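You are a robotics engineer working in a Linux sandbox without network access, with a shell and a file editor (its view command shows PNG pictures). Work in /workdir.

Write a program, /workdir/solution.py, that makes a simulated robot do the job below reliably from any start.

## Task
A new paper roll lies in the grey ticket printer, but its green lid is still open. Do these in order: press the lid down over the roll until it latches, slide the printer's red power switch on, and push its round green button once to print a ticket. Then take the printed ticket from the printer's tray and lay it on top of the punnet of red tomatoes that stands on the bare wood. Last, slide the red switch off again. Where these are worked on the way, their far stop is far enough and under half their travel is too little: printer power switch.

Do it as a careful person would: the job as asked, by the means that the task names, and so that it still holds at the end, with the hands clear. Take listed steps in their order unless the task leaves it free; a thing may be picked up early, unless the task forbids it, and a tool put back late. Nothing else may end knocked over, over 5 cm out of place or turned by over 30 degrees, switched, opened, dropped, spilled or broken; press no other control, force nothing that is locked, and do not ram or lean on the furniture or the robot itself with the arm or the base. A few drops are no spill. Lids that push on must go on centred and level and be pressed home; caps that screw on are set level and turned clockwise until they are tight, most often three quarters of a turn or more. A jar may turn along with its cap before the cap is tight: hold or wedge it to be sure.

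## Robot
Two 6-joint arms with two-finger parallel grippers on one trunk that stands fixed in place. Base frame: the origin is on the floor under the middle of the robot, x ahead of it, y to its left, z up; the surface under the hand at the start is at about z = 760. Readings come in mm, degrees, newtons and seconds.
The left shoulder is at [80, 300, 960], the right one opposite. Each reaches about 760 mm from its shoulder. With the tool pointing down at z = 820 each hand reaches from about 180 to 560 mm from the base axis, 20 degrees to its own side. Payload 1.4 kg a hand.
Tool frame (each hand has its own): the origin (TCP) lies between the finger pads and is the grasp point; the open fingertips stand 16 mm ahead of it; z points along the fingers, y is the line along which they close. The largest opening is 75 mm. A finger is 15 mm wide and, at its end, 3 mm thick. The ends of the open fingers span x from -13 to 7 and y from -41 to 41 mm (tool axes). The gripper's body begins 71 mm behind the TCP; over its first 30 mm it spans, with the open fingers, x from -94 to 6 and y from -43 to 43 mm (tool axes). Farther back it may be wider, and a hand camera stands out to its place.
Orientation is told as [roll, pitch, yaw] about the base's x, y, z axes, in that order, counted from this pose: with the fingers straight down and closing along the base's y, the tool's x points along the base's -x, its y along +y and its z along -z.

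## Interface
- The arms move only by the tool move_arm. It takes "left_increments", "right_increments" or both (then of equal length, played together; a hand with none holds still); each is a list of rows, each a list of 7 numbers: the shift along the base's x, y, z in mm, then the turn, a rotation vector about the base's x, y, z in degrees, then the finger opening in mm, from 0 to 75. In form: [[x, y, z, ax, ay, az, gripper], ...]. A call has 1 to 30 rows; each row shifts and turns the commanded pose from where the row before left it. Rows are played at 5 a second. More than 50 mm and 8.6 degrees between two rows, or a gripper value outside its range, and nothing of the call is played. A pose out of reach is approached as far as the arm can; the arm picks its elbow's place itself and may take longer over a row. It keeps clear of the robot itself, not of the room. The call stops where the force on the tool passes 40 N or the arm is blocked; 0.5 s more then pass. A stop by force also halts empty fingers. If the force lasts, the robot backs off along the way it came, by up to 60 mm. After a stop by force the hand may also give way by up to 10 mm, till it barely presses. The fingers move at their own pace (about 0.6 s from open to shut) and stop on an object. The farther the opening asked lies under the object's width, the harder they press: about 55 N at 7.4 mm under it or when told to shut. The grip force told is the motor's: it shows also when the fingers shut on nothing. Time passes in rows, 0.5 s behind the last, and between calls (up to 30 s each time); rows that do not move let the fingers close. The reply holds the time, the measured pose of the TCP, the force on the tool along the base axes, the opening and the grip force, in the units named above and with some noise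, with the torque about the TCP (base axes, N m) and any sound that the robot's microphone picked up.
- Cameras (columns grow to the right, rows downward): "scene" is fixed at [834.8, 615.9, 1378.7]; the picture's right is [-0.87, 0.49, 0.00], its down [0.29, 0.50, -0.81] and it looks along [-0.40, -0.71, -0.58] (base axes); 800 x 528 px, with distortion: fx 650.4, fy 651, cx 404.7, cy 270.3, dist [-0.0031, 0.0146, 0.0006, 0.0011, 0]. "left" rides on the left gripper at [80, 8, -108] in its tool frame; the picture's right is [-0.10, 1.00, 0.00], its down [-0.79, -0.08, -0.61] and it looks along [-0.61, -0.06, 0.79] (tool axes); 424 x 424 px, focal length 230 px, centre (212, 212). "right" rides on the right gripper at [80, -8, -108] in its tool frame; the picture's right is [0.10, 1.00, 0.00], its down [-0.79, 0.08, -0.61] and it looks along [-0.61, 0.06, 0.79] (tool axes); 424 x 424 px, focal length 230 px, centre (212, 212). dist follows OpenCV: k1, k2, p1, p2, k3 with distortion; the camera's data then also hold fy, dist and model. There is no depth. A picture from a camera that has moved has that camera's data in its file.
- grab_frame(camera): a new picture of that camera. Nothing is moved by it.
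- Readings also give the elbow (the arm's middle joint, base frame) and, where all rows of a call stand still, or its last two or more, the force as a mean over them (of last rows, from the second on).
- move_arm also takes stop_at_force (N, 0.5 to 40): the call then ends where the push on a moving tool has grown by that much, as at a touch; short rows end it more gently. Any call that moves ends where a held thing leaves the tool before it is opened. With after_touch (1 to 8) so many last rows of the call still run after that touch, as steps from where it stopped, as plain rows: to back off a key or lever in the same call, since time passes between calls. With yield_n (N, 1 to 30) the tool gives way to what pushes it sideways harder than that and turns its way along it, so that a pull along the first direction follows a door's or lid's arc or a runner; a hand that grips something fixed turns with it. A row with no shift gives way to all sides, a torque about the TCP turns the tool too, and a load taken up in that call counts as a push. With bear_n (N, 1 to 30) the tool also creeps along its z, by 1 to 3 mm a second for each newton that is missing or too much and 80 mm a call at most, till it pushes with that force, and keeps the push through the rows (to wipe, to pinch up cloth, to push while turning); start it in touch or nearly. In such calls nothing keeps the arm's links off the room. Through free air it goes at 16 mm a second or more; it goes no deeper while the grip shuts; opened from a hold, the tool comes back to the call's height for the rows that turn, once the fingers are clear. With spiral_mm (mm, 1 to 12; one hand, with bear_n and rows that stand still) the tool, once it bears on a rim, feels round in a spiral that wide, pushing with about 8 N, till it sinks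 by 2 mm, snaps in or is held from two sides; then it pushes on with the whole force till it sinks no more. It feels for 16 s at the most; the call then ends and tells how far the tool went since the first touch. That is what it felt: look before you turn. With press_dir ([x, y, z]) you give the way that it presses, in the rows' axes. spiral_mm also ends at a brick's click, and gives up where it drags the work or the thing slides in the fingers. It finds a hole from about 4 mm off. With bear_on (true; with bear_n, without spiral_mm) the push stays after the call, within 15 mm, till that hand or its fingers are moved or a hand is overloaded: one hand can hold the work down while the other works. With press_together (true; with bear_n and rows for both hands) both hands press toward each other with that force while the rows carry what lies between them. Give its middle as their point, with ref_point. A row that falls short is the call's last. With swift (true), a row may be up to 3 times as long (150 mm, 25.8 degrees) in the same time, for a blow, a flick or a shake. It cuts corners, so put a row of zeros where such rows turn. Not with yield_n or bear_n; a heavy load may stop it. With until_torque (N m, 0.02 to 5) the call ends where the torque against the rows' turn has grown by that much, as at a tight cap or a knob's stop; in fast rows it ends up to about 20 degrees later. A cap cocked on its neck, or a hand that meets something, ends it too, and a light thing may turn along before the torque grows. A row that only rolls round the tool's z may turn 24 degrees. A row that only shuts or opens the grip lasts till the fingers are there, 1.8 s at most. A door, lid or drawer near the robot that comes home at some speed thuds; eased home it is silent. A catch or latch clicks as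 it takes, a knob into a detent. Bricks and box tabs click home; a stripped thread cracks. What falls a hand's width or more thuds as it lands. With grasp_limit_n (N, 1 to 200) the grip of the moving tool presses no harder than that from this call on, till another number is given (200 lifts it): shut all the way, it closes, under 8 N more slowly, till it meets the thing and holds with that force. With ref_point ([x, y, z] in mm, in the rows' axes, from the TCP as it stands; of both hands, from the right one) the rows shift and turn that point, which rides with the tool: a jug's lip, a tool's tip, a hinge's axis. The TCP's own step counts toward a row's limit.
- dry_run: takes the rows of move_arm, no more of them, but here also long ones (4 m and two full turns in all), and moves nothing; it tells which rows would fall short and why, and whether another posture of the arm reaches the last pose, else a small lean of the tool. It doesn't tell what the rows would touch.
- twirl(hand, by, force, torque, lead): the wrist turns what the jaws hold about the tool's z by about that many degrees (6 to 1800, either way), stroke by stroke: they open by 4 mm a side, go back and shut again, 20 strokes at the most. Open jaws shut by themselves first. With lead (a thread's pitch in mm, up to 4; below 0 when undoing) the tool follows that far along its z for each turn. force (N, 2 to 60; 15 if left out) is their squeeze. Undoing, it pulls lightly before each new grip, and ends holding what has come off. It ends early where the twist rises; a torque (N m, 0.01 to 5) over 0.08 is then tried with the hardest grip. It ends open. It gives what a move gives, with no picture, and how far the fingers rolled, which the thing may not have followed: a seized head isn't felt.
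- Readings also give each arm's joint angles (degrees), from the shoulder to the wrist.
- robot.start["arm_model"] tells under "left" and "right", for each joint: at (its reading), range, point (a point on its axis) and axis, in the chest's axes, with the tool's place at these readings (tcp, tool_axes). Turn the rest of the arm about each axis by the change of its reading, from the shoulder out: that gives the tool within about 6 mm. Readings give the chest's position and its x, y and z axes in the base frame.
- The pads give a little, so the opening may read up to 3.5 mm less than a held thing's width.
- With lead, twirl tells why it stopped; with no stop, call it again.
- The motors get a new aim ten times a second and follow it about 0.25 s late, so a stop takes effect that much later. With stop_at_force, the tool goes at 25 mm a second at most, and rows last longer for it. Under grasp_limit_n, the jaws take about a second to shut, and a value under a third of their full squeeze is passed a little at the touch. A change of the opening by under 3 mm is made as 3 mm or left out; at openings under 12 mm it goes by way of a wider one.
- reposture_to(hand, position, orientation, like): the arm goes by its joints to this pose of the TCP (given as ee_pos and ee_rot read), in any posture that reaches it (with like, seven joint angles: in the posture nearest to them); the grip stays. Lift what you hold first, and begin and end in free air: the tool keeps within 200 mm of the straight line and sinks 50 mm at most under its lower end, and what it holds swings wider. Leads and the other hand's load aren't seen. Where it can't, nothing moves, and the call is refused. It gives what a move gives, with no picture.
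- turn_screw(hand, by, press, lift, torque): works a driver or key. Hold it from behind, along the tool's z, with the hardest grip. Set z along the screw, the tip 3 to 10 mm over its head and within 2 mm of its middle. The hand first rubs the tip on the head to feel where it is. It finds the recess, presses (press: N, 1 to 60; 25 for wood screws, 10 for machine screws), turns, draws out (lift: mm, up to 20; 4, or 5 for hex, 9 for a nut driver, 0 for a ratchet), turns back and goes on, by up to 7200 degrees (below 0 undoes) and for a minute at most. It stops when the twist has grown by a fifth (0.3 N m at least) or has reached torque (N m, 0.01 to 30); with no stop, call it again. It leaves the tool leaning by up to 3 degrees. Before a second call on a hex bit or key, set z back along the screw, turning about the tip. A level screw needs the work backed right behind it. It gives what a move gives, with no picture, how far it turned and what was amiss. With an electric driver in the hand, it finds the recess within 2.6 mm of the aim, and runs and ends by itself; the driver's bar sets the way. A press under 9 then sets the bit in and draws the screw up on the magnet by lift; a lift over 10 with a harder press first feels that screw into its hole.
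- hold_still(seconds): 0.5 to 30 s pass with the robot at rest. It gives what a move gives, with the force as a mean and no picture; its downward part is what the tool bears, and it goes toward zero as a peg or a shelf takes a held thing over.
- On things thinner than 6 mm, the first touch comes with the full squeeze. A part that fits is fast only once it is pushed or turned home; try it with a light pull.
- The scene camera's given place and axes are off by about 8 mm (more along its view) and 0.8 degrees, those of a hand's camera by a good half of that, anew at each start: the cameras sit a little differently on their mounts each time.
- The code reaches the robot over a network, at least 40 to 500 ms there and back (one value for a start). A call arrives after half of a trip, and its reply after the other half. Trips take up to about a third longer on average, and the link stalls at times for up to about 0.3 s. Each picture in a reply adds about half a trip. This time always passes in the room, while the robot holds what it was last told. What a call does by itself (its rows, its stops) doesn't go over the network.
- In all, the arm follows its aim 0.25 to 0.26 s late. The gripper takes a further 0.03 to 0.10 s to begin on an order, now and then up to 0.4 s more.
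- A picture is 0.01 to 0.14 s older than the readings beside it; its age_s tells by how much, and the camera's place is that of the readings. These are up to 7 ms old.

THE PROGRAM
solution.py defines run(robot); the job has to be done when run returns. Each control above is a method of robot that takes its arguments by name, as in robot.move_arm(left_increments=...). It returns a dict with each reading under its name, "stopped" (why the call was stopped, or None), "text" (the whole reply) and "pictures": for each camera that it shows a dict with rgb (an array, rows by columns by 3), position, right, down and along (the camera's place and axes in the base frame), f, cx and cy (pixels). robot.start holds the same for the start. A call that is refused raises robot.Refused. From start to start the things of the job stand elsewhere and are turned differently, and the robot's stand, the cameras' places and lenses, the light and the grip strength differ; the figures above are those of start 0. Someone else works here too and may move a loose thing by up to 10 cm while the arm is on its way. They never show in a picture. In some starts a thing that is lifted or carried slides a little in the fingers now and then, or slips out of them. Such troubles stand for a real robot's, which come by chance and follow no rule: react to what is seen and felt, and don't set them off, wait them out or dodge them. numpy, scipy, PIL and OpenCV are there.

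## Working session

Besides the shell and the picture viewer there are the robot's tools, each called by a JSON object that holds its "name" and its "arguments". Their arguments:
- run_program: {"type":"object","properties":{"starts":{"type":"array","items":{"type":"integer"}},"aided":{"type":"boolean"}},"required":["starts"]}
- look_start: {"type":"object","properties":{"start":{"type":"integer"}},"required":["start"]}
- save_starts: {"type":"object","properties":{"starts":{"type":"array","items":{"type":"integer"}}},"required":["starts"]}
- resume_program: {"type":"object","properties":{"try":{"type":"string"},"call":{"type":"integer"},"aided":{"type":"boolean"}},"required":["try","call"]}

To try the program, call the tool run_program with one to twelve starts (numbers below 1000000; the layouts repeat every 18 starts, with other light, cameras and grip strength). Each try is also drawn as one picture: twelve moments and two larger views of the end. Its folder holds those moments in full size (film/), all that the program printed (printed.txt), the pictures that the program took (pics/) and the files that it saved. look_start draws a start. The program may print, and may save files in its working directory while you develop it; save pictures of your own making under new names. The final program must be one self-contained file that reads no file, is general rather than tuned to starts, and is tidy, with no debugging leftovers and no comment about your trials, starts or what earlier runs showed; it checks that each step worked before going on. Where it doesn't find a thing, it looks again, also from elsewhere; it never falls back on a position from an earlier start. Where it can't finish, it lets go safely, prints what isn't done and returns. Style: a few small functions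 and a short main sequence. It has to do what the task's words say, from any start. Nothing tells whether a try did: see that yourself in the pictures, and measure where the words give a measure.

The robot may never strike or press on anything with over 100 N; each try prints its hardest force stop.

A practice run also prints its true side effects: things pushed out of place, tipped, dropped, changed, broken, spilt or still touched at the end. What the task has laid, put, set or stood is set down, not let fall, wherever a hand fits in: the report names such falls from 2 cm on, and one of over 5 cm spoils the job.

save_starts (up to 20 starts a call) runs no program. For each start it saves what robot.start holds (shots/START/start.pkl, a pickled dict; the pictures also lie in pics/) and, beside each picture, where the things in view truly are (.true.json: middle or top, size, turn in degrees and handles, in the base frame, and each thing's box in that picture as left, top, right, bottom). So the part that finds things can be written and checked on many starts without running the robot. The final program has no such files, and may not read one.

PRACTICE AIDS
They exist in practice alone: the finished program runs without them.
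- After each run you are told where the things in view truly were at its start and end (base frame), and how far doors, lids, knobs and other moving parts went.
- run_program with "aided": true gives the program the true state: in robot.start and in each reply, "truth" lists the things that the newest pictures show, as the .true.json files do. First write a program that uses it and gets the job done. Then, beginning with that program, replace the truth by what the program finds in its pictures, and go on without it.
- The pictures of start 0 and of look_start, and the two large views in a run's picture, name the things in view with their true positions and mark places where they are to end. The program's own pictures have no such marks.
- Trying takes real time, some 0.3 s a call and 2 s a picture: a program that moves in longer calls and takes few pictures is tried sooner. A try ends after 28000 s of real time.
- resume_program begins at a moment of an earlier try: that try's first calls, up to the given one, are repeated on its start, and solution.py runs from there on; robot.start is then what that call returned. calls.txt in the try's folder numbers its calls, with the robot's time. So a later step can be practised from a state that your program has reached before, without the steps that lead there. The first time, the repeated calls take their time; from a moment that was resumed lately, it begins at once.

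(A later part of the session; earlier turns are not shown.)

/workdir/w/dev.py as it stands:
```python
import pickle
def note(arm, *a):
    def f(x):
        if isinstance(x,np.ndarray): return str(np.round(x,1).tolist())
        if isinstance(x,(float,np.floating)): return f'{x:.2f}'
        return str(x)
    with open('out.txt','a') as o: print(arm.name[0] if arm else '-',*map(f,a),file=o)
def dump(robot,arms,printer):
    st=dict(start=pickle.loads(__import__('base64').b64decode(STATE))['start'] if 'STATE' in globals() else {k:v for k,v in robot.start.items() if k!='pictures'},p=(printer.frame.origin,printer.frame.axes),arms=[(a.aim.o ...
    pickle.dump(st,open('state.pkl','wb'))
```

{"name": "run_program", "arguments": {"starts": [20,26,27,31,32,33,34,35]}}

```text
start 20: the program ran to its end; ended at 126 s after 114 calls; force stops 0; side effects: none; picture: runs/015_start20/film.png
truly, at the start (base frame, mm): printer lid middle [586.0, -30.0, 899.0], turned to 59.6 degrees (shut 0.0, open 105.0); printer power switch middle [473.0, 13.0, 859.0], slid to 0.0 (shut 0.0, open 24.0); print button middle [475.0, -62.0, 856.0], slid to -0.0 (shut 0.0, open 3.0); tomato punnet middle [574.0, -230.0, 793.0], turned -136.0 degrees; printer lid release lever middle [531.0, -103.0, 834.0], slid to -0.0 (shut 0.0, open 6.0); scrap tub middle [350.0, -585.0, 825.0], turned -88.0 degrees; ticket printer middle [496.0, -30.0, 806.0], turned -90.0 degrees; ticket roll middle [556.0, -30.0, 814.0], turned 0.0 degrees; label strip middle [650.0, -560.0, 760.0], turned -89.0 degrees; vegetable label middle [650.0, -572.0, 761.0], turned -89.0 degrees; packing scale tare button middle [836.0, -290.0, 824.0], slid to -0.0 (shut 0.0, open 2.0)
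truly, at the end (base frame, mm): printer lid middle [562.0, -30.0, 857.0], turned to 0.2 degrees (shut 0.0, open 105.0); printer power switch middle [473.0, 13.0, 859.0], slid to -0.0 (shut 0.0, open 24.0); print button middle [475.0, -62.0, 856.0], slid to -0.0 (shut 0.0, open 3.0); tomato punnet middle [574.0, -230.0, 793.0], turned -136.0 degrees; printer lid release lever middle [531.0, -102.0, 834.0], slid to -0.0 (shut 0.0, open 6.0); scrap tub middle [350.0, -585.0, 825.0], turned -88.0 degrees; ticket printer middle [497.0, -30.0, 806.0], turned -90.0 degrees; ticket roll middle [556.0, -30.0, 814.0], turned 0.0 degrees; label strip middle [650.0, -560.0, 760.0], turned -89.0 degrees; vegetable label middle [650.0, -572.0, 761.0], turned -89.0 degrees
truly, parts that move: printer lid turns from 0 (shut) to 105 (open) degrees: 59.6 at the start, 0 to 59.6 on the way, 0.2 at the end; printer power switch slides from 0 (shut) to 24 (open) mm: 0 at the start, 0 to 24 on the way, -0 at the end; print button slides from 0 (shut) to 3 (open) mm: -0 at the start, -0 to 3 on the way, -0 at the end; printer lid release lever slides from 0 (shut) to 6 (open) mm: -0 at the start, -0 to -0 on the way, -0 at the end; packing scale tare button slides from 0 (shut) to 2 (open) mm: -0 at the start, -0 to -0 on the way, -0 at the end; supplies drawer slides from 0 (shut) to 340 (open) mm: 0 at the start, 0 to 0 on the way, 0 at the end

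start 26: the program ran to its end; ended at 110 s after 103 calls; force stops 0; side effects: none; picture: runs/015_start26/film.png
truly, at the start (base frame, mm): printer lid middle [636.0, 70.0, 899.0], turned to 59.6 degrees (shut 0.0, open 105.0); printer power switch middle [523.0, 113.0, 859.0], slid to 0.0 (shut 0.0, open 24.0); print button middle [525.0, 38.0, 856.0], slid to -0.0 (shut 0.0, open 3.0); tomato punnet middle [541.0, -186.0, 793.0], turned -82.0 degrees; scrap tub middle [400.0, -485.0, 825.0], turned -88.0 degrees; tools drawer middle [467.0, -355.0, 651.0], slid to 0.0 (shut 0.0, open 340.0); supplies drawer middle [467.0, 135.0, 651.0], slid to 0.0 (shut 0.0, open 340.0); ticket printer middle [546.0, 70.0, 806.0], turned -90.0 degrees; ticket roll middle [606.0, 70.0, 814.0], turned 0.0 degrees; printer lid release lever middle [581.0, -3.0, 834.0], slid to -0.0 (shut 0.0, open 6.0); vegetable label middle [702.0, -569.0, 761.0], turned -89.0 degrees
truly, at the end (base frame, mm): printer lid middle [612.0, 70.0, 857.0], turned to 0.2 degrees (shut 0.0, open 105.0); printer power switch middle [523.0, 113.0, 859.0], slid to -0.0 (shut 0.0, open 24.0); print button middle [525.0, 38.0, 856.0], slid to -0.0 (shut 0.0, open 3.0); tomato punnet middle [541.0, -186.0, 793.0], turned -82.0 degrees; scrap tub middle [400.0, -485.0, 825.0], turned -88.0 degrees; ticket printer middle [547.0, 70.0, 806.0], turned -90.0 degrees; ticket roll middle [606.0, 70.0, 814.0], turned 0.0 degrees; printer lid release lever middle [581.0, -2.0, 834.0], slid to -0.0 (shut 0.0, open 6.0); label strip middle [700.0, -460.0, 760.0], turned -89.0 degrees; vegetable label middle [700.0, -472.0, 761.0], turned -89.0 degrees
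truly, parts that move: printer lid turns from 0 (shut) to 105 (open) degrees: 59.6 at the start, -0 to 59.6 on the way, 0.2 at the end; printer power switch slides from 0 (shut) to 24 (open) mm: 0 at the start, 0 to 24 on the way, -0 at the end; print button slides from 0 (shut) to 3 (open) mm: -0 at the start, -0 to 3 on the way, -0 at the end; tools drawer slides from 0 (shut) to 340 (open) mm: 0 at the start, 0 to 0 on the way, 0 at the end; supplies drawer slides from 0 (shut) to 340 (open) mm: 0 at the start, 0 to 0 on the way, 0 at the end; printer lid release lever slides from 0 (shut) to 6 (open) mm: -0 at the start, -0 to -0 on the way, -0 at the end; packing scale tare button slides from 0 (shut) to 2 (open) mm: -0 at the start, -0 to -0 on the way, -0 at the end; backing paper turns from 0 (shut) to 150 (open) degrees: -0 at the start, -0 to -0 on the way, -0 at the end

start 27: the program ran to its end; ended at 142 s after 93 calls; force stops 0; side effects: none; picture: runs/015_start27/film.png
truly, at the start (base frame, mm): printer lid middle [636.0, -30.0, 899.0], turned to 59.6 degrees (shut 0.0, open 105.0); printer power switch middle [523.0, 13.0, 859.0], slid to 0.0 (shut 0.0, open 24.0); print button middle [525.0, -62.0, 856.0], slid to -0.0 (shut 0.0, open 3.0); tomato punnet middle [387.0, -327.0, 793.0], turned 43.0 degrees; scrap tub middle [400.0, -585.0, 825.0], turned -88.0 degrees; ticket printer middle [546.0, -30.0, 806.0], turned -90.0 degrees; ticket roll middle [606.0, -30.0, 814.0], turned 0.0 degrees; supplies drawer middle [467.0, 35.0, 651.0], slid to 0.0 (shut 0.0, open 340.0); tomato middle [771.0, 257.0, 794.0]; tomato middle [772.0, 173.0, 794.0]; label strip middle [700.0, -560.0, 760.0], turned -89.0 degrees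; vegetable label middle [700.0, -572.0, 761.0], turned -89.0 degrees; tomato middle [772.0, 94.0, 794.0]
truly, at the end (base frame, mm): printer lid middle [612.0, -30.0, 857.0], turned to 0.2 degrees (shut 0.0, open 105.0); printer power switch middle [523.0, 13.0, 859.0], slid to 0.0 (shut 0.0, open 24.0); print button middle [525.0, -62.0, 856.0], slid to -0.0 (shut 0.0, open 3.0); tomato punnet middle [387.0, -327.0, 793.0], turned 43.0 degrees; printer lid release lever middle [581.0, -102.0, 834.0], slid to -0.0 (shut 0.0, open 6.0); scrap tub middle [400.0, -585.0, 825.0], turned -88.0 degrees; ticket printer middle [547.0, -30.0, 806.0], turned -90.0 degrees; ticket roll middle [606.0, -30.0, 814.0], turned 0.0 degrees; tomato middle [771.0, 257.0, 794.0]; supplies drawer middle [467.0, 35.0, 651.0], slid to 0.0 (shut 0.0, open 340.0); tomato middle [772.0, 173.0, 794.0]
truly, parts that move: printer lid turns from 0 (shut) to 105 (open) degrees: 59.6 at the start, -0 to 59.6 on the way, 0.2 at the end; printer power switch slides from 0 (shut) to 24 (open) mm: 0 at the start, 0 to 24 on the way, 0 at the end; print button slides from 0 (shut) to 3 (open) mm: -0 at the start, -0 to 3 on the way, -0 at the end; supplies drawer slides from 0 (shut) to 340 (open) mm: 0 at the start, 0 to 0 on the way, 0 at the end; printer lid release lever slides from 0 (shut) to 6 (open) mm: -0 at the start, -0 to -0 on the way, -0 at the end; packing scale tare button slides from 0 (shut) to 2 (open) mm: -0 at the start, -0 to -0 on the way, -0 at the end; tools drawer slides from 0 (shut) to 340 (open) mm: 0 at the start, 0 to 0 on the way, 0 at the end

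start 31: the program ran to its end; ended at 131 s after 103 calls; force stops 0; side effects: none; picture: runs/015_start31/film.png
truly, at the start (base frame, mm): printer lid middle [636.0, -30.0, 899.0], turned to 59.6 degrees (shut 0.0, open 105.0); printer power switch middle [523.0, 13.0, 859.0], slid to 0.0 (shut 0.0, open 24.0); print button middle [525.0, -62.0, 856.0], slid to -0.0 (shut 0.0, open 3.0); tomato punnet middle [490.0, -225.0, 793.0], turned -174.0 degrees; scrap tub middle [400.0, -585.0, 825.0], turned -88.0 degrees; ticket printer middle [546.0, -30.0, 806.0], turned -90.0 degrees; ticket roll middle [606.0, -30.0, 814.0], turned 0.0 degrees; supplies drawer middle [467.0, 35.0, 651.0], slid to 0.0 (shut 0.0, open 340.0); tomato middle [757.0, 257.0, 794.0]; tomato middle [758.0, 173.0, 794.0]; label strip middle [700.0, -560.0, 760.0], turned -89.0 degrees; vegetable label middle [700.0, -572.0, 761.0], turned -89.0 degrees; tomato middle [758.0, 94.0, 794.0]; tomato middle [832.0, 254.0, 794.0]
truly, at the end (base frame, mm): printer lid middle [612.0, -30.0, 857.0], turned to 0.2 degrees (shut 0.0, open 105.0); printer power switch middle [523.0, 13.0, 859.0], slid to -0.0 (shut 0.0, open 24.0); print button middle [525.0, -62.0, 856.0], slid to -0.0 (shut 0.0, open 3.0); tomato punnet middle [490.0, -225.0, 793.0], turned -174.0 degrees; printer lid release lever middle [581.0, -103.0, 834.0], slid to -0.0 (shut 0.0, open 6.0); scrap tub middle [400.0, -585.0, 825.0], turned -88.0 degrees; ticket printer middle [547.0, -30.0, 806.0], turned -90.0 degrees; ticket roll middle [606.0, -30.0, 814.0], turned 0.0 degrees; tomato middle [757.0, 257.0, 794.0]; tomato middle [758.0, 173.0, 794.0]; supplies drawer middle [467.0, 35.0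, 651.0], slid to 0.0 (shut 0.0, open 340.0)
truly, parts that move: printer lid turns from 0 (shut) to 105 (open) degrees: 59.6 at the start, -0 to 59.6 on the way, 0.2 at the end; printer power switch slides from 0 (shut) to 24 (open) mm: 0 at the start, 0 to 24 on the way, -0 at the end; print button slides from 0 (shut) to 3 (open) mm: -0 at the start, -0 to 3 on the way, -0 at the end; supplies drawer slides from 0 (shut) to 340 (open) mm: 0 at the start, 0 to 0 on the way, 0 at the end; printer lid release lever slides from 0 (shut) to 6 (open) mm: -0 at the start, -0 to -0 on the way, -0 at the end; packing scale tare button slides from 0 (shut) to 2 (open) mm: -0 at the start, -0 to -0 on the way, -0 at the end

start 32: the program ran to its end; ended at 109 s after 107 calls; force stops 0; side effects: none; picture: runs/015_start32/film.png
truly, at the start (base frame, mm): printer lid middle [586.0, -30.0, 899.0], turned to 59.6 degrees (shut 0.0, open 105.0); printer power switch middle [473.0, 13.0, 859.0], slid to 0.0 (shut 0.0, open 24.0); print button middle [475.0, -62.0, 856.0], slid to -0.0 (shut 0.0, open 3.0); tomato punnet middle [384.0, -335.0, 793.0], turned -10.0 degrees; printer lid release lever middle [531.0, -103.0, 834.0], slid to -0.0 (shut 0.0, open 6.0); scrap tub middle [350.0, -585.0, 825.0], turned -88.0 degrees; ticket printer middle [496.0, -30.0, 806.0], turned -90.0 degrees; ticket roll middle [556.0, -30.0, 814.0], turned 0.0 degrees; label strip middle [650.0, -560.0, 760.0], turned -89.0 degrees; vegetable label middle [650.0, -572.0, 761.0], turned -89.0 degrees
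truly, at the end (base frame, mm): printer lid middle [562.0, -30.0, 857.0], turned to 0.2 degrees (shut 0.0, open 105.0); printer power switch middle [473.0, 13.0, 859.0], slid to -0.0 (shut 0.0, open 24.0); print button middle [475.0, -62.0, 856.0], slid to -0.0 (shut 0.0, open 3.0); tomato punnet middle [384.0, -335.0, 793.0], turned -10.0 degrees; printer lid release lever middle [531.0, -102.0, 834.0], slid to -0.0 (shut 0.0, open 6.0); scrap tub middle [350.0, -585.0, 825.0], turned -88.0 degrees; ticket printer middle [497.0, -30.0, 806.0], turned -90.0 degrees; ticket roll middle [556.0, -30.0, 814.0], turned 0.0 degrees; label strip middle [650.0, -560.0, 760.0], turned -89.0 degrees; vegetable label middle [650.0, -572.0, 761.0], turned -89.0 degrees
truly, parts that move: printer lid turns from 0 (shut) to 105 (open) degrees: 59.6 at the start, -0 to 59.6 on the way, 0.2 at the end; printer power switch slides from 0 (shut) to 24 (open) mm: 0 at the start, 0 to 24 on the way, -0 at the end; print button slides from 0 (shut) to 3 (open) mm: -0 at the start, -0 to 3 on the way, -0 at the end; printer lid release lever slides from 0 (shut) to 6 (open) mm: -0 at the start, -0 to -0 on the way, -0 at the end; packing scale tare button slides from 0 (shut) to 2 (open) mm: -0 at the start, -0 to -0 on the way, -0 at the end; supplies drawer slides from 0 (shut) to 340 (open) mm: 0 at the start, 0 to 0 on the way, 0 at the end; backing paper turns from 0 (shut) to 150 (open) degrees: -0 at the start, -0 to -0 on the way, -0 at the end

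start 33: the program ran to its end; ended at 99 s after 92 calls; force stops 0; side effects: none; picture: runs/015_start33/film.png
truly, at the start (base frame, mm): printer lid middle [636.0, 20.0, 899.0], turned to 59.6 degrees (shut 0.0, open 105.0); printer power switch middle [523.0, 63.0, 859.0], slid to 0.0 (shut 0.0, open 24.0); print button middle [525.0, -12.0, 856.0], slid to -0.0 (shut 0.0, open 3.0); tomato punnet middle [510.0, -164.0, 793.0], turned 168.0 degrees; scrap tub middle [400.0, -535.0, 825.0], turned -88.0 degrees; printer lid release lever middle [581.0, -53.0, 834.0], slid to -0.0 (shut 0.0, open 6.0); supplies drawer middle [467.0, 85.0, 651.0], slid to 0.0 (shut 0.0, open 340.0); ticket printer middle [546.0, 20.0, 806.0], turned -90.0 degrees; ticket roll middle [606.0, 20.0, 814.0], turned 0.0 degrees; label strip middle [700.0, -510.0, 760.0], turned -89.0 degrees; vegetable label middle [700.0, -522.0, 761.0], turned -89.0 degrees; tomato middle [776.0, 223.0, 794.0]; tomato middle [776.0, 144.0, 794.0]; backing paper middle [702.0, -607.0, 760.0], turned to -0.0 degrees (shut 0.0, open 150.0)
truly, at the end (base frame, mm): printer lid middle [612.0, 20.0, 857.0], turned to 0.2 degrees (shut 0.0, open 105.0); printer power switch middle [523.0, 63.0, 859.0], slid to -0.0 (shut 0.0, open 24.0); print button middle [525.0, -12.0, 856.0], slid to -0.0 (shut 0.0, open 3.0); tomato punnet middle [510.0, -164.0, 793.0], turned 168.0 degrees; scrap tub middle [400.0, -535.0, 825.0], turned -88.0 degrees; printer lid release lever middle [581.0, -53.0, 834.0], slid to -0.0 (shut 0.0, open 6.0); ticket printer middle [546.0, 20.0, 806.0], turned -90.0 degrees; ticket roll middle [606.0, 20.0, 814.0], turned 0.0 degrees; tomato middle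 [775.0, 307.0, 794.0]; tomato middle [776.0, 223.0, 794.0]; label strip middle [700.0, -510.0, 760.0], turned -89.0 degrees; vegetable label middle [700.0, -522.0, 761.0], turned -89.0 degrees
truly, parts that move: printer lid turns from 0 (shut) to 105 (open) degrees: 59.6 at the start, -0 to 59.6 on the way, 0.2 at the end; printer power switch slides from 0 (shut) to 24 (open) mm: 0 at the start, 0 to 24 on the way, -0 at the end; print button slides from 0 (shut) to 3 (open) mm: -0 at the start, -0 to 3 on the way, -0 at the end; printer lid release lever slides from 0 (shut) to 6 (open) mm: -0 at the start, -0 to -0 on the way, -0 at the end; supplies drawer slides from 0 (shut) to 340 (open) mm: 0 at the start, 0 to 0 on the way, 0 at the end; backing paper turns from 0 (shut) to 150 (open) degrees: -0 at the start, -0 to -0 on the way, -0 at the end; packing scale tare button slides from 0 (shut) to 2 (open) mm: -0 at the start, -0 to -0 on the way, -0 at the end

start 34: the program ran to its end; ended at 110 s after 95 calls; force stops 0; side effects: none; picture: runs/015_start34/film.png
truly, at the start (base frame, mm): printer lid middle [586.0, 20.0, 899.0], turned to 59.6 degrees (shut 0.0, open 105.0); printer power switch middle [473.0, 63.0, 859.0], slid to 0.0 (shut 0.0, open 24.0); print button middle [475.0, -12.0, 856.0], slid to -0.0 (shut 0.0, open 3.0); tomato punnet middle [452.0, -245.0, 793.0], turned 130.0 degrees; scrap tub middle [350.0, -535.0, 825.0], turned -88.0 degrees; tools drawer middle [417.0, -405.0, 651.0], slid to 0.0 (shut 0.0, open 340.0); printer lid release lever middle [531.0, -53.0, 834.0], slid to -0.0 (shut 0.0, open 6.0); ticket printer middle [496.0, 20.0, 806.0], turned -90.0 degrees; supplies drawer middle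 [417.0, 85.0, 651.0], slid to 0.0 (shut 0.0, open 340.0); ticket roll middle [556.0, 20.0, 814.0], turned 0.0 degrees; label strip middle [650.0, -510.0, 760.0], turned -89.0 degrees; vegetable label middle [650.0, -522.0, 761.0], turned -89.0 degrees; tomato middle [765.0, 307.0, 794.0]; tomato middle [766.0, 223.0, 794.0]; tomato middle [766.0, 144.0, 794.0]; backing paper middle [652.0, -607.0, 760.0], turned to -0.0 degrees (shut 0.0, open 150.0)
truly, at the end (base frame, mm): printer lid middle [562.0, 20.0, 857.0], turned to 0.2 degrees (shut 0.0, open 105.0); printer power switch middle [473.0, 63.0, 859.0], slid to -0.0 (shut 0.0, open 24.0); print button middle [475.0, -12.0, 856.0], slid to -0.0 (shut 0.0, open 3.0); tomato punnet middle [452.0, -245.0, 793.0], turned 130.0 degrees; scrap tub middle [350.0, -535.0, 825.0], turned -88.0 degrees; printer lid release lever middle [531.0, -52.0, 834.0], slid to -0.0 (shut 0.0, open 6.0); tools drawer middle [417.0, -405.0, 651.0], slid to 0.0 (shut 0.0, open 340.0); ticket printer middle [497.0, 20.0, 806.0], turned -90.0 degrees; ticket roll middle [556.0, 20.0, 814.0], turned 0.0 degrees; supplies drawer middle [417.0, 85.0, 651.0], slid to 0.0 (shut 0.0, open 340.0); label strip middle [650.0, -510.0, 760.0], turned -89.0 degrees; vegetable label middle [650.0, -522.0, 761.0], turned -89.0 degrees; tomato middle [765.0, 307.0, 794.0]; tomato middle [766.0, 223.0, 794.0]; tomato middle [766.0, 144.0, 794.0]
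truly, parts that move: printer lid turns from 0 (shut) to 105 (open) degrees: 59.6 at the start, -0 to 59.6 on the way, 0.2 at the end; printer power switch slides from 0 (shut) to 24 (open) mm: 0 at the start, 0 to 24 on the way, -0 at the end; print button slides from 0 (shut) to 3 (open) mm: -0 at the start, -0 to 3 on the way, -0 at the end; tools drawer slides from 0 (shut) to 340 (open) mm: 0 at the start, 0 to 0 on the way, 0 at the end; printer lid release lever slides from 0 (shut) to 6 (open) mm: -0 at the start, -0 to -0 on the way, -0 at the end; supplies drawer slides from 0 (shut) to 340 (open) mm: 0 at the start, 0 to 0 on the way, 0 at the end; backing paper turns from 0 (shut) to 150 (open) degrees: -0 at the start, -0 to -0 on the way, -0 at the end; packing scale tare button slides from 0 (shut) to 2 (open) mm: -0 at the start, -0 to -0 on the way, -0 at the end

start 35: the program ran to its end; ended at 106 s after 94 calls; force stops 0; side effects: none; picture: runs/015_start35/film.png
truly, at the start (base frame, mm): printer lid middle [686.0, 20.0, 899.0], turned to 59.6 degrees (shut 0.0, open 105.0); printer power switch middle [573.0, 63.0, 859.0], slid to 0.0 (shut 0.0, open 24.0); print button middle [575.0, -12.0, 856.0], slid to -0.0 (shut 0.0, open 3.0); tomato punnet middle [464.0, -260.0, 793.0], turned 141.0 degrees; scrap tub middle [450.0, -535.0, 825.0], turned -88.0 degrees; tools drawer middle [517.0, -405.0, 651.0], slid to 0.0 (shut 0.0, open 340.0); supplies drawer middle [517.0, 85.0, 651.0], slid to 0.0 (shut 0.0, open 340.0); printer lid release lever middle [631.0, -53.0, 834.0], slid to -0.0 (shut 0.0, open 6.0); ticket printer middle [596.0, 20.0, 806.0], turned -90.0 degrees; ticket roll middle [656.0, 20.0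, 814.0], turned 0.0 degrees; label strip middle [750.0, -510.0, 760.0], turned -89.0 degrees; vegetable label middle [750.0, -522.0, 761.0], turned -89.0 degrees
truly, at the end (base frame, mm): printer lid middle [662.0, 20.0, 857.0], turned to 0.2 degrees (shut 0.0, open 105.0); printer power switch middle [573.0, 63.0, 859.0], slid to -0.0 (shut 0.0, open 24.0); print button middle [575.0, -12.0, 856.0], slid to -0.0 (shut 0.0, open 3.0); tomato punnet middle [464.0, -260.0, 793.0], turned 141.0 degrees; scrap tub middle [450.0, -535.0, 825.0], turned -88.0 degrees; printer lid release lever middle [631.0, -53.0, 834.0], slid to -0.0 (shut 0.0, open 6.0); ticket printer middle [597.0, 20.0, 806.0], turned -90.0 degrees; ticket roll middle [656.0, 20.0, 814.0], turned 0.0 degrees
truly, parts that move: printer lid turns from 0 (shut) to 105 (open) degrees: 59.6 at the start, -0 to 59.6 on the way, 0.2 at the end; printer power switch slides from 0 (shut) to 24 (open) mm: 0 at the start, 0 to 24 on the way, -0 at the end; print button slides from 0 (shut) to 3 (open) mm: -0 at the start, -0 to 3 on the way, -0 at the end; tools drawer slides from 0 (shut) to 340 (open) mm: 0 at the start, 0 to 0 on the way, 0 at the end; supplies drawer slides from 0 (shut) to 340 (open) mm: 0 at the start, 0 to 0 on the way, 0 at the end; printer lid release lever slides from 0 (shut) to 6 (open) mm: -0 at the start, -0 to -0 on the way, -0 at the end; packing scale tare button slides from 0 (shut) to 2 (open) mm: -0 at the start, -0 to -0 on the way, -0 at the end
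```

```bash
cd /workdir; for s in 20 26 27 31 32 33 34 35; do echo "== $s $(grep -h 'laid\|tray\|button' runs/015_start$s/out.txt | cut -c1-90 | paste -sd' ') clicks $(grep -c heard runs/015_start$s/out.txt)"; done; grep -h REPLY runs/015*/out.txt | sed 's/time_s: [0-9.]*//' | cut -c1-150| sort | uniq -c | sort -rn | head -5; grep -h dry runs/015*/out.txt | cut -c1-120 | head -5
cat > w/ends.py <<'E'
import sys,glob,cv2,numpy as np
ims=[]
for d in sys.argv[1:]:
    im=cv2.imread(d+'/film.png')[600:,:640];im=cv2.resize(im,(424,265),interpolation=cv2.INTER_AREA)
    cv2.putText(im,d[5:],(14,16),0,.5,(0,255,255),1);ims.append(im)
while len(ims)%3: ims.append(0*ims[0])
cv2.imwrite('w/z.png',np.vstack([np.hstack(ims[i:i+3]) for i in range(0,len(ims),3)]))
E
python w/ends.py runs/015*
```

```text
== 20 r button (-15, 30) 5.50 [-20.7, -35.2, 99.7] r tray [1.0] r laid [-7.3, 7.8, 67.6] [-0.7, 1.6, 0.3] [0.9] clicks 4
== 26 l button (-15, 30) 5.50 [-21.1, -32.1, 100.8] l tray [1.0] r laid [9.6, -8.4, 81.0] [2.4, -0.5, -0.7] [0.8] clicks 4
== 27 r button (-15, 30) 5.50 [-20.9, -33.4, 99.8] r tray [1.0] r laid [4.8, -2.7, 66.6] [2.5, 1.3, 2.7] [0.9] clicks 4
== 31 r button (-15, 30) 5.50 [-22.3, -34.6, 97.0] r tray [1.0] r laid [-10.0, -4.2, 66.3] [-1.5, 2.0, -1.0] [0.8] clicks 5
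== 32 r button (-15, 30) 5.50 [-24.5, -36.8, 97.5] r tray [1.0] r laid [7.3, 3.6, 69.0] [1.4, 0.8, 0.1] [0.8] clicks 4
== 33 l button (-15, 30) 5.50 [-25.5, -28.9, 94.7] l tray [1.0] r laid [-3.0, 0.2, 64.8] [-1.9, 2.1, -2.6] [0.8] clicks 4
== 34 l button (-15, 30) 5.50 [-22.0, -29.9, 98.0] l tray [1.0] r laid [-6.4, -4.5, 64.9] [-0.8, 3.9, -0.7] [0.8] clicks 4
== 35 l button (-15, 36) 5.50 [-22.2, -29.0, 97.6] l tray [1.0] r laid [4.9, -1.8, 65.0] [-1.1, 2.3, -0.4] [0.8] clicks 4
      4 r REPLY None ['', "right joints allow a turn about the tool's z of: [80.0, -160.0]", 'heard: click']
      4 l REPLY None ['', "left joints allow a turn about the tool's z of: [140.0, -90.0]", 'heard: click']
      3 r REPLY None ['', "right joints allow a turn about the tool's z of: [110.0, -130.0]", 'heard: click']
      3 r REPLY None ['', "right joints allow a turn about the tool's z of: [100.0, -130.0]", 'heard: click']
      3 l REPLY None ['', "left joints allow a turn about the tool's z of: [140.0, -100.0]", 'heard: click']
```

View /workdir/w/z.png

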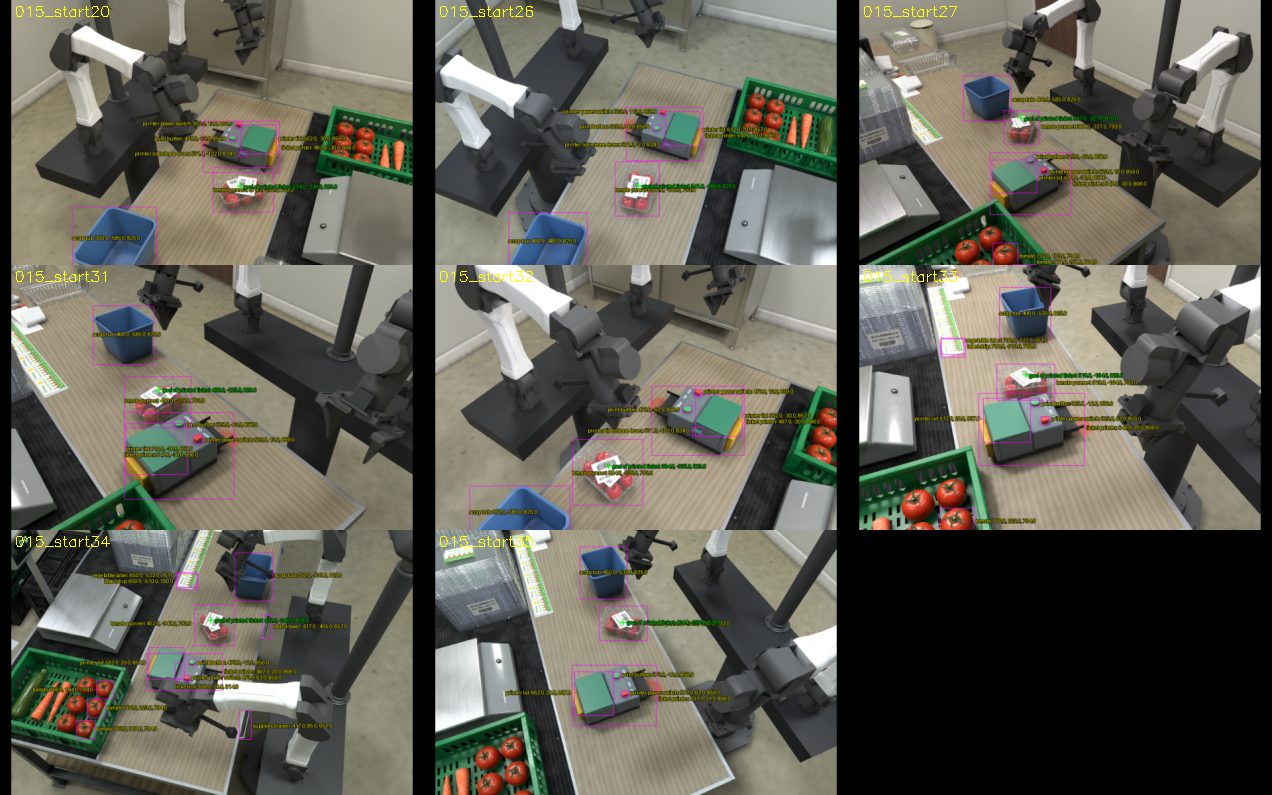

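```bash
cd /workdir; ls; ls w; wc -l w/*.py; cat w/mk.sh w/res.sh
```

```text
pics
runs
shots
solution.py
start0
w
a_geom.py
b_vis.py
c_arm.py
d_printer.py
dev.py
e_ticket.py
ends.py
fitfing.py
fitmodel.py
kin.py
lib0.py
m0.png
m1.png
m2.png
main1.py
main2.py
mk.sh
o.sh
off.py
res.sh
sheet.py
t1.py
t10.py
t11.py
t12.py
t13.py
t2.py
t3.py
t4.py
t5.py
t6.py
t7.py
t8.py
t9.py
vis.py
vis0.py
x1.py
x2.py
x3.py
z.png
z2.png
  129 w/a_geom.py
  187 w/b_vis.py
  168 w/c_arm.py
  132 w/d_printer.py
   10 w/dev.py
  152 w/e_ticket.py
    7 w/ends.py
   31 w/fitfing.py
   44 w/fitmodel.py
   30 w/kin.py
   67 w/lib0.py
   14 w/main1.py
   26 w/main2.py
   29 w/off.py
    9 w/sheet.py
   15 w/t1.py
   10 w/t10.py
    7 w/t11.py
   14 w/t12.py
    9 w/t13.py
   18 w/t2.py
   33 w/t3.py
   27 w/t4.py
    7 w/t5.py
   11 w/t6.py
   14 w/t7.py
   27 w/t8.py
    9 w/t9.py
  113 w/vis.py
   30 w/vis0.py
   18 w/x1.py
   21 w/x2.py
    6 w/x3.py
 1424 total
#!/bin/bash
cd /workdir; cat w/a_geom.py w/b_vis.py w/c_arm.py w/d_printer.py $(ls w/e_ticket.py 2>/dev/null) w/dev.py w/$1 > solution.py; python -c "import ast;ast.parse(open('solution.py').read())"
#!/bin/bash
# res.sh RUN main.py : embeds the state of RUN
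cd /workdir; w/mk.sh $2; python - "$1" >> solution.py <<'P'
import sys,base64
print('\nSTATE=',base64.b64encode(open(f'runs/{sys.argv[1]}/state.pkl','rb').read()))
print('''
def restore(robot):
    import base64,types
    st=pickle.loads(base64.b64decode(STATE))
    fake=types.SimpleNamespace(start=st['start'])
    arms=[Arm(fake,1),Arm(fake,-1)]
    for a,(o,ax,op,cs) in zip(arms,st['arms']):
        a.robot=robot;a.aim=Frame(o,ax);a.opening=op;a.camera_shift=cs;a.read(robot.start)
    return arms,Printer(Frame(*st['p']),0,0)
''')
P
```

```bash
cd /workdir; cat w/a_geom.py w/b_vis.py
```

```text
"""Close the ticket printer, print one ticket, lay it on the tomato punnet and switch off.

Lengths are in mm, angles in degrees unless told otherwise, forces in newtons.
"""
import cv2
import numpy as np
from scipy.ndimage import map_coordinates
from scipy.spatial.transform import Rotation

BENCH = 760.0
PLAN_CELL = 4.0
PLAN = np.dstack(np.meshgrid(np.arange(100, 900, PLAN_CELL), np.arange(-720, 720, PLAN_CELL)))
UP = np.array([0.0, 0.0, 1.0])
DOWN = np.diag([-1.0, 1.0, -1.0])
TIP = np.array([1.0, 0.0, 16.0])  # the fingertips in the tool frame

JOINTS = [0, 1, 3, 4, 5, 6]  # the entries of the joint readings that move
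STIFFNESS = np.array([80.0, 80.0, 80.0, 10.0, 10.0, 10.0])  # N m per radian
STICTION = np.radians([0.22, 0.62, 0.55, 0.55, 0.3, 0.33])  # lag at which a joint starts to move

# The printer's own frame lies on the bench under its middle: x from tray to hinge, z up.
HINGE = np.array([114.0, 0.0, 97.0])
SWITCH = np.array([-23.0, 43.0, 99.0])  # when off; it slides along -y
SWITCH_TRAVEL = 24.0
BUTTON = np.array([-21.0, -32.0, 99.0])  # middle of its top
TRAY = np.array([-99.0, 0.0, 35.5])  # middle of a ticket that lies in the tray
TICKET = (62.0, 74.0)
GRIP_DEPTH = 19.0  # how much of the ticket goes between the fingers
JAWS = 36.0  # the opening with which the ticket is scooped up and let down
CARRY = 175.0  # height of the fingertips over the bench on the way

# The punnet's frame lies on the bench under its middle, x along its length.
PUNNET_TOP = np.array([0.0, 0.0, 66.0])
PUNNET_LABEL = np.array([20.6, -12.0, 66.0])
TOMATOES = np.array([[x, y, 30.0] for x in (-45.3, 0, 45.3) for y in (-21.8, 21.8)])


class Failed(Exception):
    """A step could not be done."""


# ---------------------------------------------------------------- geometry

def turn(x, y, z):
    return Rotation.from_rotvec([x, y, z], degrees=True).as_matrix()


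def turn_between(start, end):
    return Rotation.from_matrix(end @ start.T).as_rotvec(degrees=True)


def attitude(heading, tilt, roll=0.0):
    """Tool axes with the fingers swung `tilt` up from straight down, toward `heading`."""
    return turn(0, 0, heading) @ turn(0, -tilt, 0) @ DOWN @ turn(0, 0, roll)


def bearing(vector):
    return np.degrees(np.arctan2(vector[1], vector[0]))


class Frame:
    """The place and the axes of a thing."""

    def __init__(self, origin, axes):
        self.origin, self.axes = np.array(origin, float), axes

    def at(self, points):
        return np.asarray(points, float) @ self.axes.T + self.origin

    def local(self, points):
        return (points - self.origin) @ self.axes

    def moved(self, step):
        """This frame shifted by step[:3] and turned by step[3:6] in its own axes."""
        return Frame(self.at(step[:3]), self.axes @ turn(*step[3:6]))


def ball(count):
    i = np.arange(count) + 0.5
    z = 1 - 2 * i / count
    return np.c_[np.sqrt(1 - z * z)[:, None] * np.c_[np.cos(2.4 * i), np.sin(2.4 * i)], z]


BALL = ball(120)


def block(xs, ys, zs, rounding=0.0):
    low, high = np.sort(np.array([xs, ys, zs], float)).T
    return np.where(BALL > 0, high - rounding, low + rounding) + BALL * rounding


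def disc(radius, zs):
    a = np.linspace(0, 2 * np.pi, 32, endpoint=False)
    return np.vstack([np.c_[radius * np.cos(a), radius * np.sin(a), np.full(32, z)] for z in zs])


def finger_shapes(opening, sections=3):
    """The two fingers in the tool frame, from their tips back over so many cross sections."""
    cuts = [((-4.5, 6), 2.5, 16), ((-15, 7), 2.9, 7), ((-28, 5), 9.3, -12), ((-60, 10), 32, -60)]
    finger = np.array([[x, opening / 2 + y, z] for xs, thick, z in cuts[:sections]
                       for x in xs for y in (0.1, thick)])
    return [finger, finger * [1, -1, 1]]


def printer_shapes(frame, lid, slid):
    """The printer as coloured convex parts: switch, button, lid, then the grey ones."""
    parts = [("red", block((-9, 9), (-7, 7), (-7, 7), 2.5) + SWITCH - [0, slid, 0]),
             ("green", disc(11.5, (-7, 0)) + BUTTON),
             ("green", block((-95, 0.5), (-63, 63), (-3.4, 3.4), 2.8) @ turn(0, lid, 0).T + HINGE),
             ("grey", block((-65.5, 113), (-64.5, 64.5), (0, 92), 6)),
             ("grey", block((-115, -66), (-50, 50), (31, 35))),
             ("grey", block((-130.5, -66), (46.5, 50), (37, 44))),
             ("grey", block((-130.5, -66), (-46.5, -50), (37, 44)))]
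    return [(colour, frame.at(points)) for colour, points in parts]


def sheet(length, width):
    return np.array([[x * length / 2, y * width / 2, 0] for x in (-1, 1) for y in (-1, 1)])


def ticket_shapes(frame):
    return [("white", frame.at(sheet(*TICKET)))]


def punnet_shapes(frame):
    return ([("white", frame.at(sheet(50, 40) + PUNNET_LABEL))]
            + [("pink", frame.at(21.7 * BALL + middle)) for middle in TOMATOES])


# ---------------------------------------------------------------- pictures

class View:
    """A picture with its camera, and maps that are high where a colour is."""

    def __init__(self, picture, shift=0.0):
        self.camera = Frame(np.array(picture["position"]) + shift,
                            np.array([picture["right"], picture["down"], picture["along"]]).T)
        self.focal, self.centre = picture["f"], np.array([picture["cx"], picture["cy"]]) - 0.5
        rgb = cv2.GaussianBlur(picture["rgb"].astype(np.float32), (0, 0), 0.6) + 0.5
        r, g, b = cv2.split(rgb / tint(rgb))
        red = (r - g) / (r + g + 20)
        self.maps = {"red": np.clip(3 * red, 0, 1.5),
                     "pink": np.clip(7 * cv2.blur(red - np.maximum(g - b, 0) / (r + g + 20), (3, 3)), 0, 1),
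                     "green": np.clip(-5 * red, 0, 1.5),
                     "grey": np.clip(7 * (b - r) / (b + r + 20), -1.5, 0.3),
                     "white": 2 * np.log(fill_gaps(np.minimum(b, g), 7) + 20),
                     "dark": -1.5 * np.log(np.maximum(np.maximum(r, g), b) + 40)}
        self.hidden = np.zeros(red.shape, np.uint8)

    def project(self, points):
        local = self.camera.local(points)
        return self.centre + self.focal * local[..., :2] / np.maximum(local[..., 2:], 1)

    def at_height(self, pixels, z):
        """Where the rays through these pixels meet a level plane."""
        flat = (np.asarray(pixels) - self.centre) / self.focal
        rays = np.concatenate([flat, np.ones_like(flat[..., :1])], -1) @ self.camera.axes.T
        return self.camera.origin + rays * (z - self.camera.origin[2]) / np.minimum(rays[..., 2:], -1e-3)

    def cover(self, mask, points):
        pixels = np.clip(self.project(points), -3000, 3000).round().astype(np.int32)
        cv2.fillConvexPoly(mask, cv2.convexHull(pixels), 1)


def tint(rgb):
    """A picture's colour cast, from its dark parts: most of them are the colourless robot."""
    pixels = cv2.blur(rgb, (4, 4))[::4, ::4].reshape(-1, 3)
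    low, high = np.percentile(pixels.max(1), [4, 22])
    dark = pixels[(pixels.max(1) >= low) & (pixels.max(1) <= high)]
    return np.median(dark / dark.mean(1, keepdims=True), 0)


def fill_gaps(image, width):
    return cv2.morphologyEx(image, cv2.MORPH_CLOSE, cv2.getStructuringElement(cv2.MORPH_ELLIPSE, (width, width)))


def sample(image, pixels, outside=np.nan):
    return map_coordinates(image, [pixels[..., 1], pixels[..., 0]], order=1, cval=outside, output=float)


def outline(view, points):
    """Marks along a convex part's outline: a function that places them, and their normals."""
    pixels = view.project(points)
    a = cv2.convexHull(pixels.astype(np.float32), returnPoints=False)[:, 0]
    b = np.roll(a, -1)
    sides = pixels[b] - pixels[a]
    length = np.linalg.norm(sides, axis=1) + 1e-9
    run = np.r_[0, np.cumsum(length)]
    count = int(np.clip(run[-1] / 4, 12, 120))
    along = (np.arange(count) + 0.5) * run[-1] / count
    k = np.searchsorted(run, along) - 1
    t = ((along - run[k]) / length[k])[:, None]
    normals = (sides[k] / length[k, None])[:, ::-1] * [1, -1]
    return lambda p: view.project(p[a[k]] * (1 - t) + p[b[k]] * t), normals


def visible_rims(view, model, x):
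    """For each part of model(x): its colour map, visible marks, normals and the marks' slopes in x."""
    shapes = model(x)
    nudged = [model(x + 0.1 * unit) for unit in np.eye(len(x))]
    rims = []
    for i, (colour, points) in enumerate(shapes):
        place, normals = outline(view, points)
        marks = place(points)
        slopes = np.stack([(place(other[i][1]) - marks) / 0.1 for other in nudged], -1)
        hidden = view.hidden.copy()
        for j, (other, its_points) in enumerate(shapes):
            if j < i or (j > i and other == colour):
                view.cover(hidden, its_points)
        free = sample(hidden, marks + 3 * normals, 1) + sample(view.hidden, marks - 3 * normals, 1) == 0
        rims.append((view.maps[colour], marks[free], normals[free], slopes[free]))
    return rims


def edge_gaps(image, marks, normals, reach):
    """How far out along each normal the colour ends, and whether it does."""
    steps = np.arange(-reach - 1.5, reach + 1.6, 0.5)
    profile = sample(image, marks[:, None] + steps[:, None] * normals[:, None])
    drop = np.nan_to_num(profile[:, :-6] - profile[:, 6:])
    best, top = drop.argmax(1)[:, None], drop.max(1)
    weight = np.clip(drop - top[:, None] / 2, 0, None) * (abs(np.arange(drop.shape[1]) - best) <= 4)
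    return weight @ steps[3:-3] / (weight.sum(1) + 1e-9), top > 0.3


def rough_search(rims, spread):
    """The step, out of many random ones, that puts most colour inside the outlines."""
    random = np.random.default_rng(0)
    best = np.zeros(len(spread))
    for scale, width in ((1.0, 5), (0.4, 4), (0.2, 3)):
        steps = np.vstack([best, best + random.normal(size=(1500, len(spread))) * spread * scale])
        score = -0.02 * ((steps / spread) ** 2).sum(1)
        for image, marks, normals, slopes in rims:
            some = slice(None, None, len(marks) // 25 + 1)
            at = marks[some] + np.einsum("nij,tj->tni", slopes[some], steps)
            soft = cv2.GaussianBlur(image, (0, 0), width / 2)
            contrast = sample(soft, at - width * normals[some]) - sample(soft, at + width * normals[some])
            score += 3 * np.clip(np.nan_to_num(contrast), -0.3, 0.8).sum(1) / (contrast.shape[1] + 8)
        best = steps[score.argmax()]
    return best


def fit(view, model, guess, spread):
    """Adjust the numbers of a model till its outlines lie on the picture's colour edges.

    Returns the numbers and, for each part, the share of its outline that was found.
    """
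    guess, spread = np.array(guess, float), np.array(spread, float)
    x = guess + rough_search(visible_rims(view, model, guess), spread)
    for reach in (7, 5, 3, 3):
        found = []
        for image, marks, normals, slopes in visible_rims(view, model, x):
            gaps, seen = edge_gaps(image, marks, normals, reach)
            found.append((np.einsum("ni,nij->nj", normals, slopes)[seen], gaps[seen], len(marks)))
        rows, gaps = np.vstack([f[0] for f in found]), np.concatenate([f[1] for f in found])
        step = np.zeros(len(x))
        for _ in range(8):
            weighted = rows.T / (1 + ((gaps - rows @ step) / (reach / 4)) ** 2)
            step = np.linalg.solve(weighted @ rows + np.diag(spread ** -2),
                                   weighted @ gaps + (guess - x) / spread ** 2)
        x = x + step
    return x, np.array([np.sum(abs(g - r @ step) < 1.5) / max(n, 10) for r, g, n in found])


def locate(view, shapes, frame, shift, tilt, yaw):
    """Fit a rigid thing near a frame, within these spreads. Returns its frame and the shares found."""
    x, found = fit(view, lambda x: shapes(frame.moved(x)), np.zeros(6), [*np.ones(3) * shift, tilt, tilt, yaw])
    return frame.moved(x), found


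def overlap(view, shapes, colour, level):
    """How well a thing's parts of one colour agree with that colour in and around them, 0 to 1."""
    expected, hidden = np.zeros_like(view.hidden), view.hidden.copy()
    for its_colour, points in shapes:
        view.cover(expected if its_colour == colour else hidden, points)
    near = (cv2.distanceTransform(1 - expected, cv2.DIST_L2, 3) < 0.3 * np.sqrt(expected.sum())) & (hidden == 0)
    seen, expected = view.maps[colour][near] > level, expected[near] > 0
    return np.sum(seen & expected) / (np.sum(seen | expected) + 100)


def on_bench(view, frame, point):
    """A thing's frame stood level on the bench, with one of its points kept on its line of sight."""
    level = turn(0, 0, bearing(frame.axes[:, 0]))
    return Frame(view.at_height(view.project(frame.at(point)), BENCH + point[2]) - level @ point, level)


def plan_of(view, colour, z):
    """A colour map as if seen from straight above, at height z, on the grid PLAN."""
    pixels = view.project(np.dstack([PLAN, np.full(PLAN.shape[:2], z)]))
    return sample(view.maps[colour], pixels, 0) * (sample(view.hidden, pixels, 1) == 0)


def matches(layers, count):
    """The best level frames for a pattern. Each layer is a plan and the points that sample it."""
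    yaws = range(0, 180, 10)
    scores = np.zeros((len(yaws), *PLAN.shape[:2]))
    for score, yaw in zip(scores, yaws):
        for plan, points in layers:
            kernel = np.zeros((61, 61))
            cells = np.round(points @ turn(0, 0, yaw).T / PLAN_CELL).astype(int) + 30
            np.add.at(kernel, (cells[:, 1], cells[:, 0]), 1 / len(points))
            score += cv2.filter2D(cv2.GaussianBlur(plan, (0, 0), 1), -1, kernel)
    for _ in range(count):
        i, row, column = np.unravel_index(scores.argmax(), scores.shape)
        if scores.max() > 0.2:
            yield Frame([*PLAN[row, column], BENCH], turn(0, 0, yaws[i]))
        scores[:, np.linalg.norm(PLAN - PLAN[row, column], axis=2) < 50] = 0


def spots(view, colour, level, z, sizes):
    """The places, at height z, of the patches of a colour whose width lies within `sizes`."""
    _, _, stats, middles = cv2.connectedComponentsWithStats((view.maps[colour] > level).astype(np.uint8))
    places = view.at_height(middles[1:], z)
    widths = np.sqrt(stats[1:, 4]) * view.camera.local(places)[:, 2] / view.focal
    return places[(stats[1:, 4] > 12) & (widths > sizes[0]) & (widths < sizes[1])]
```

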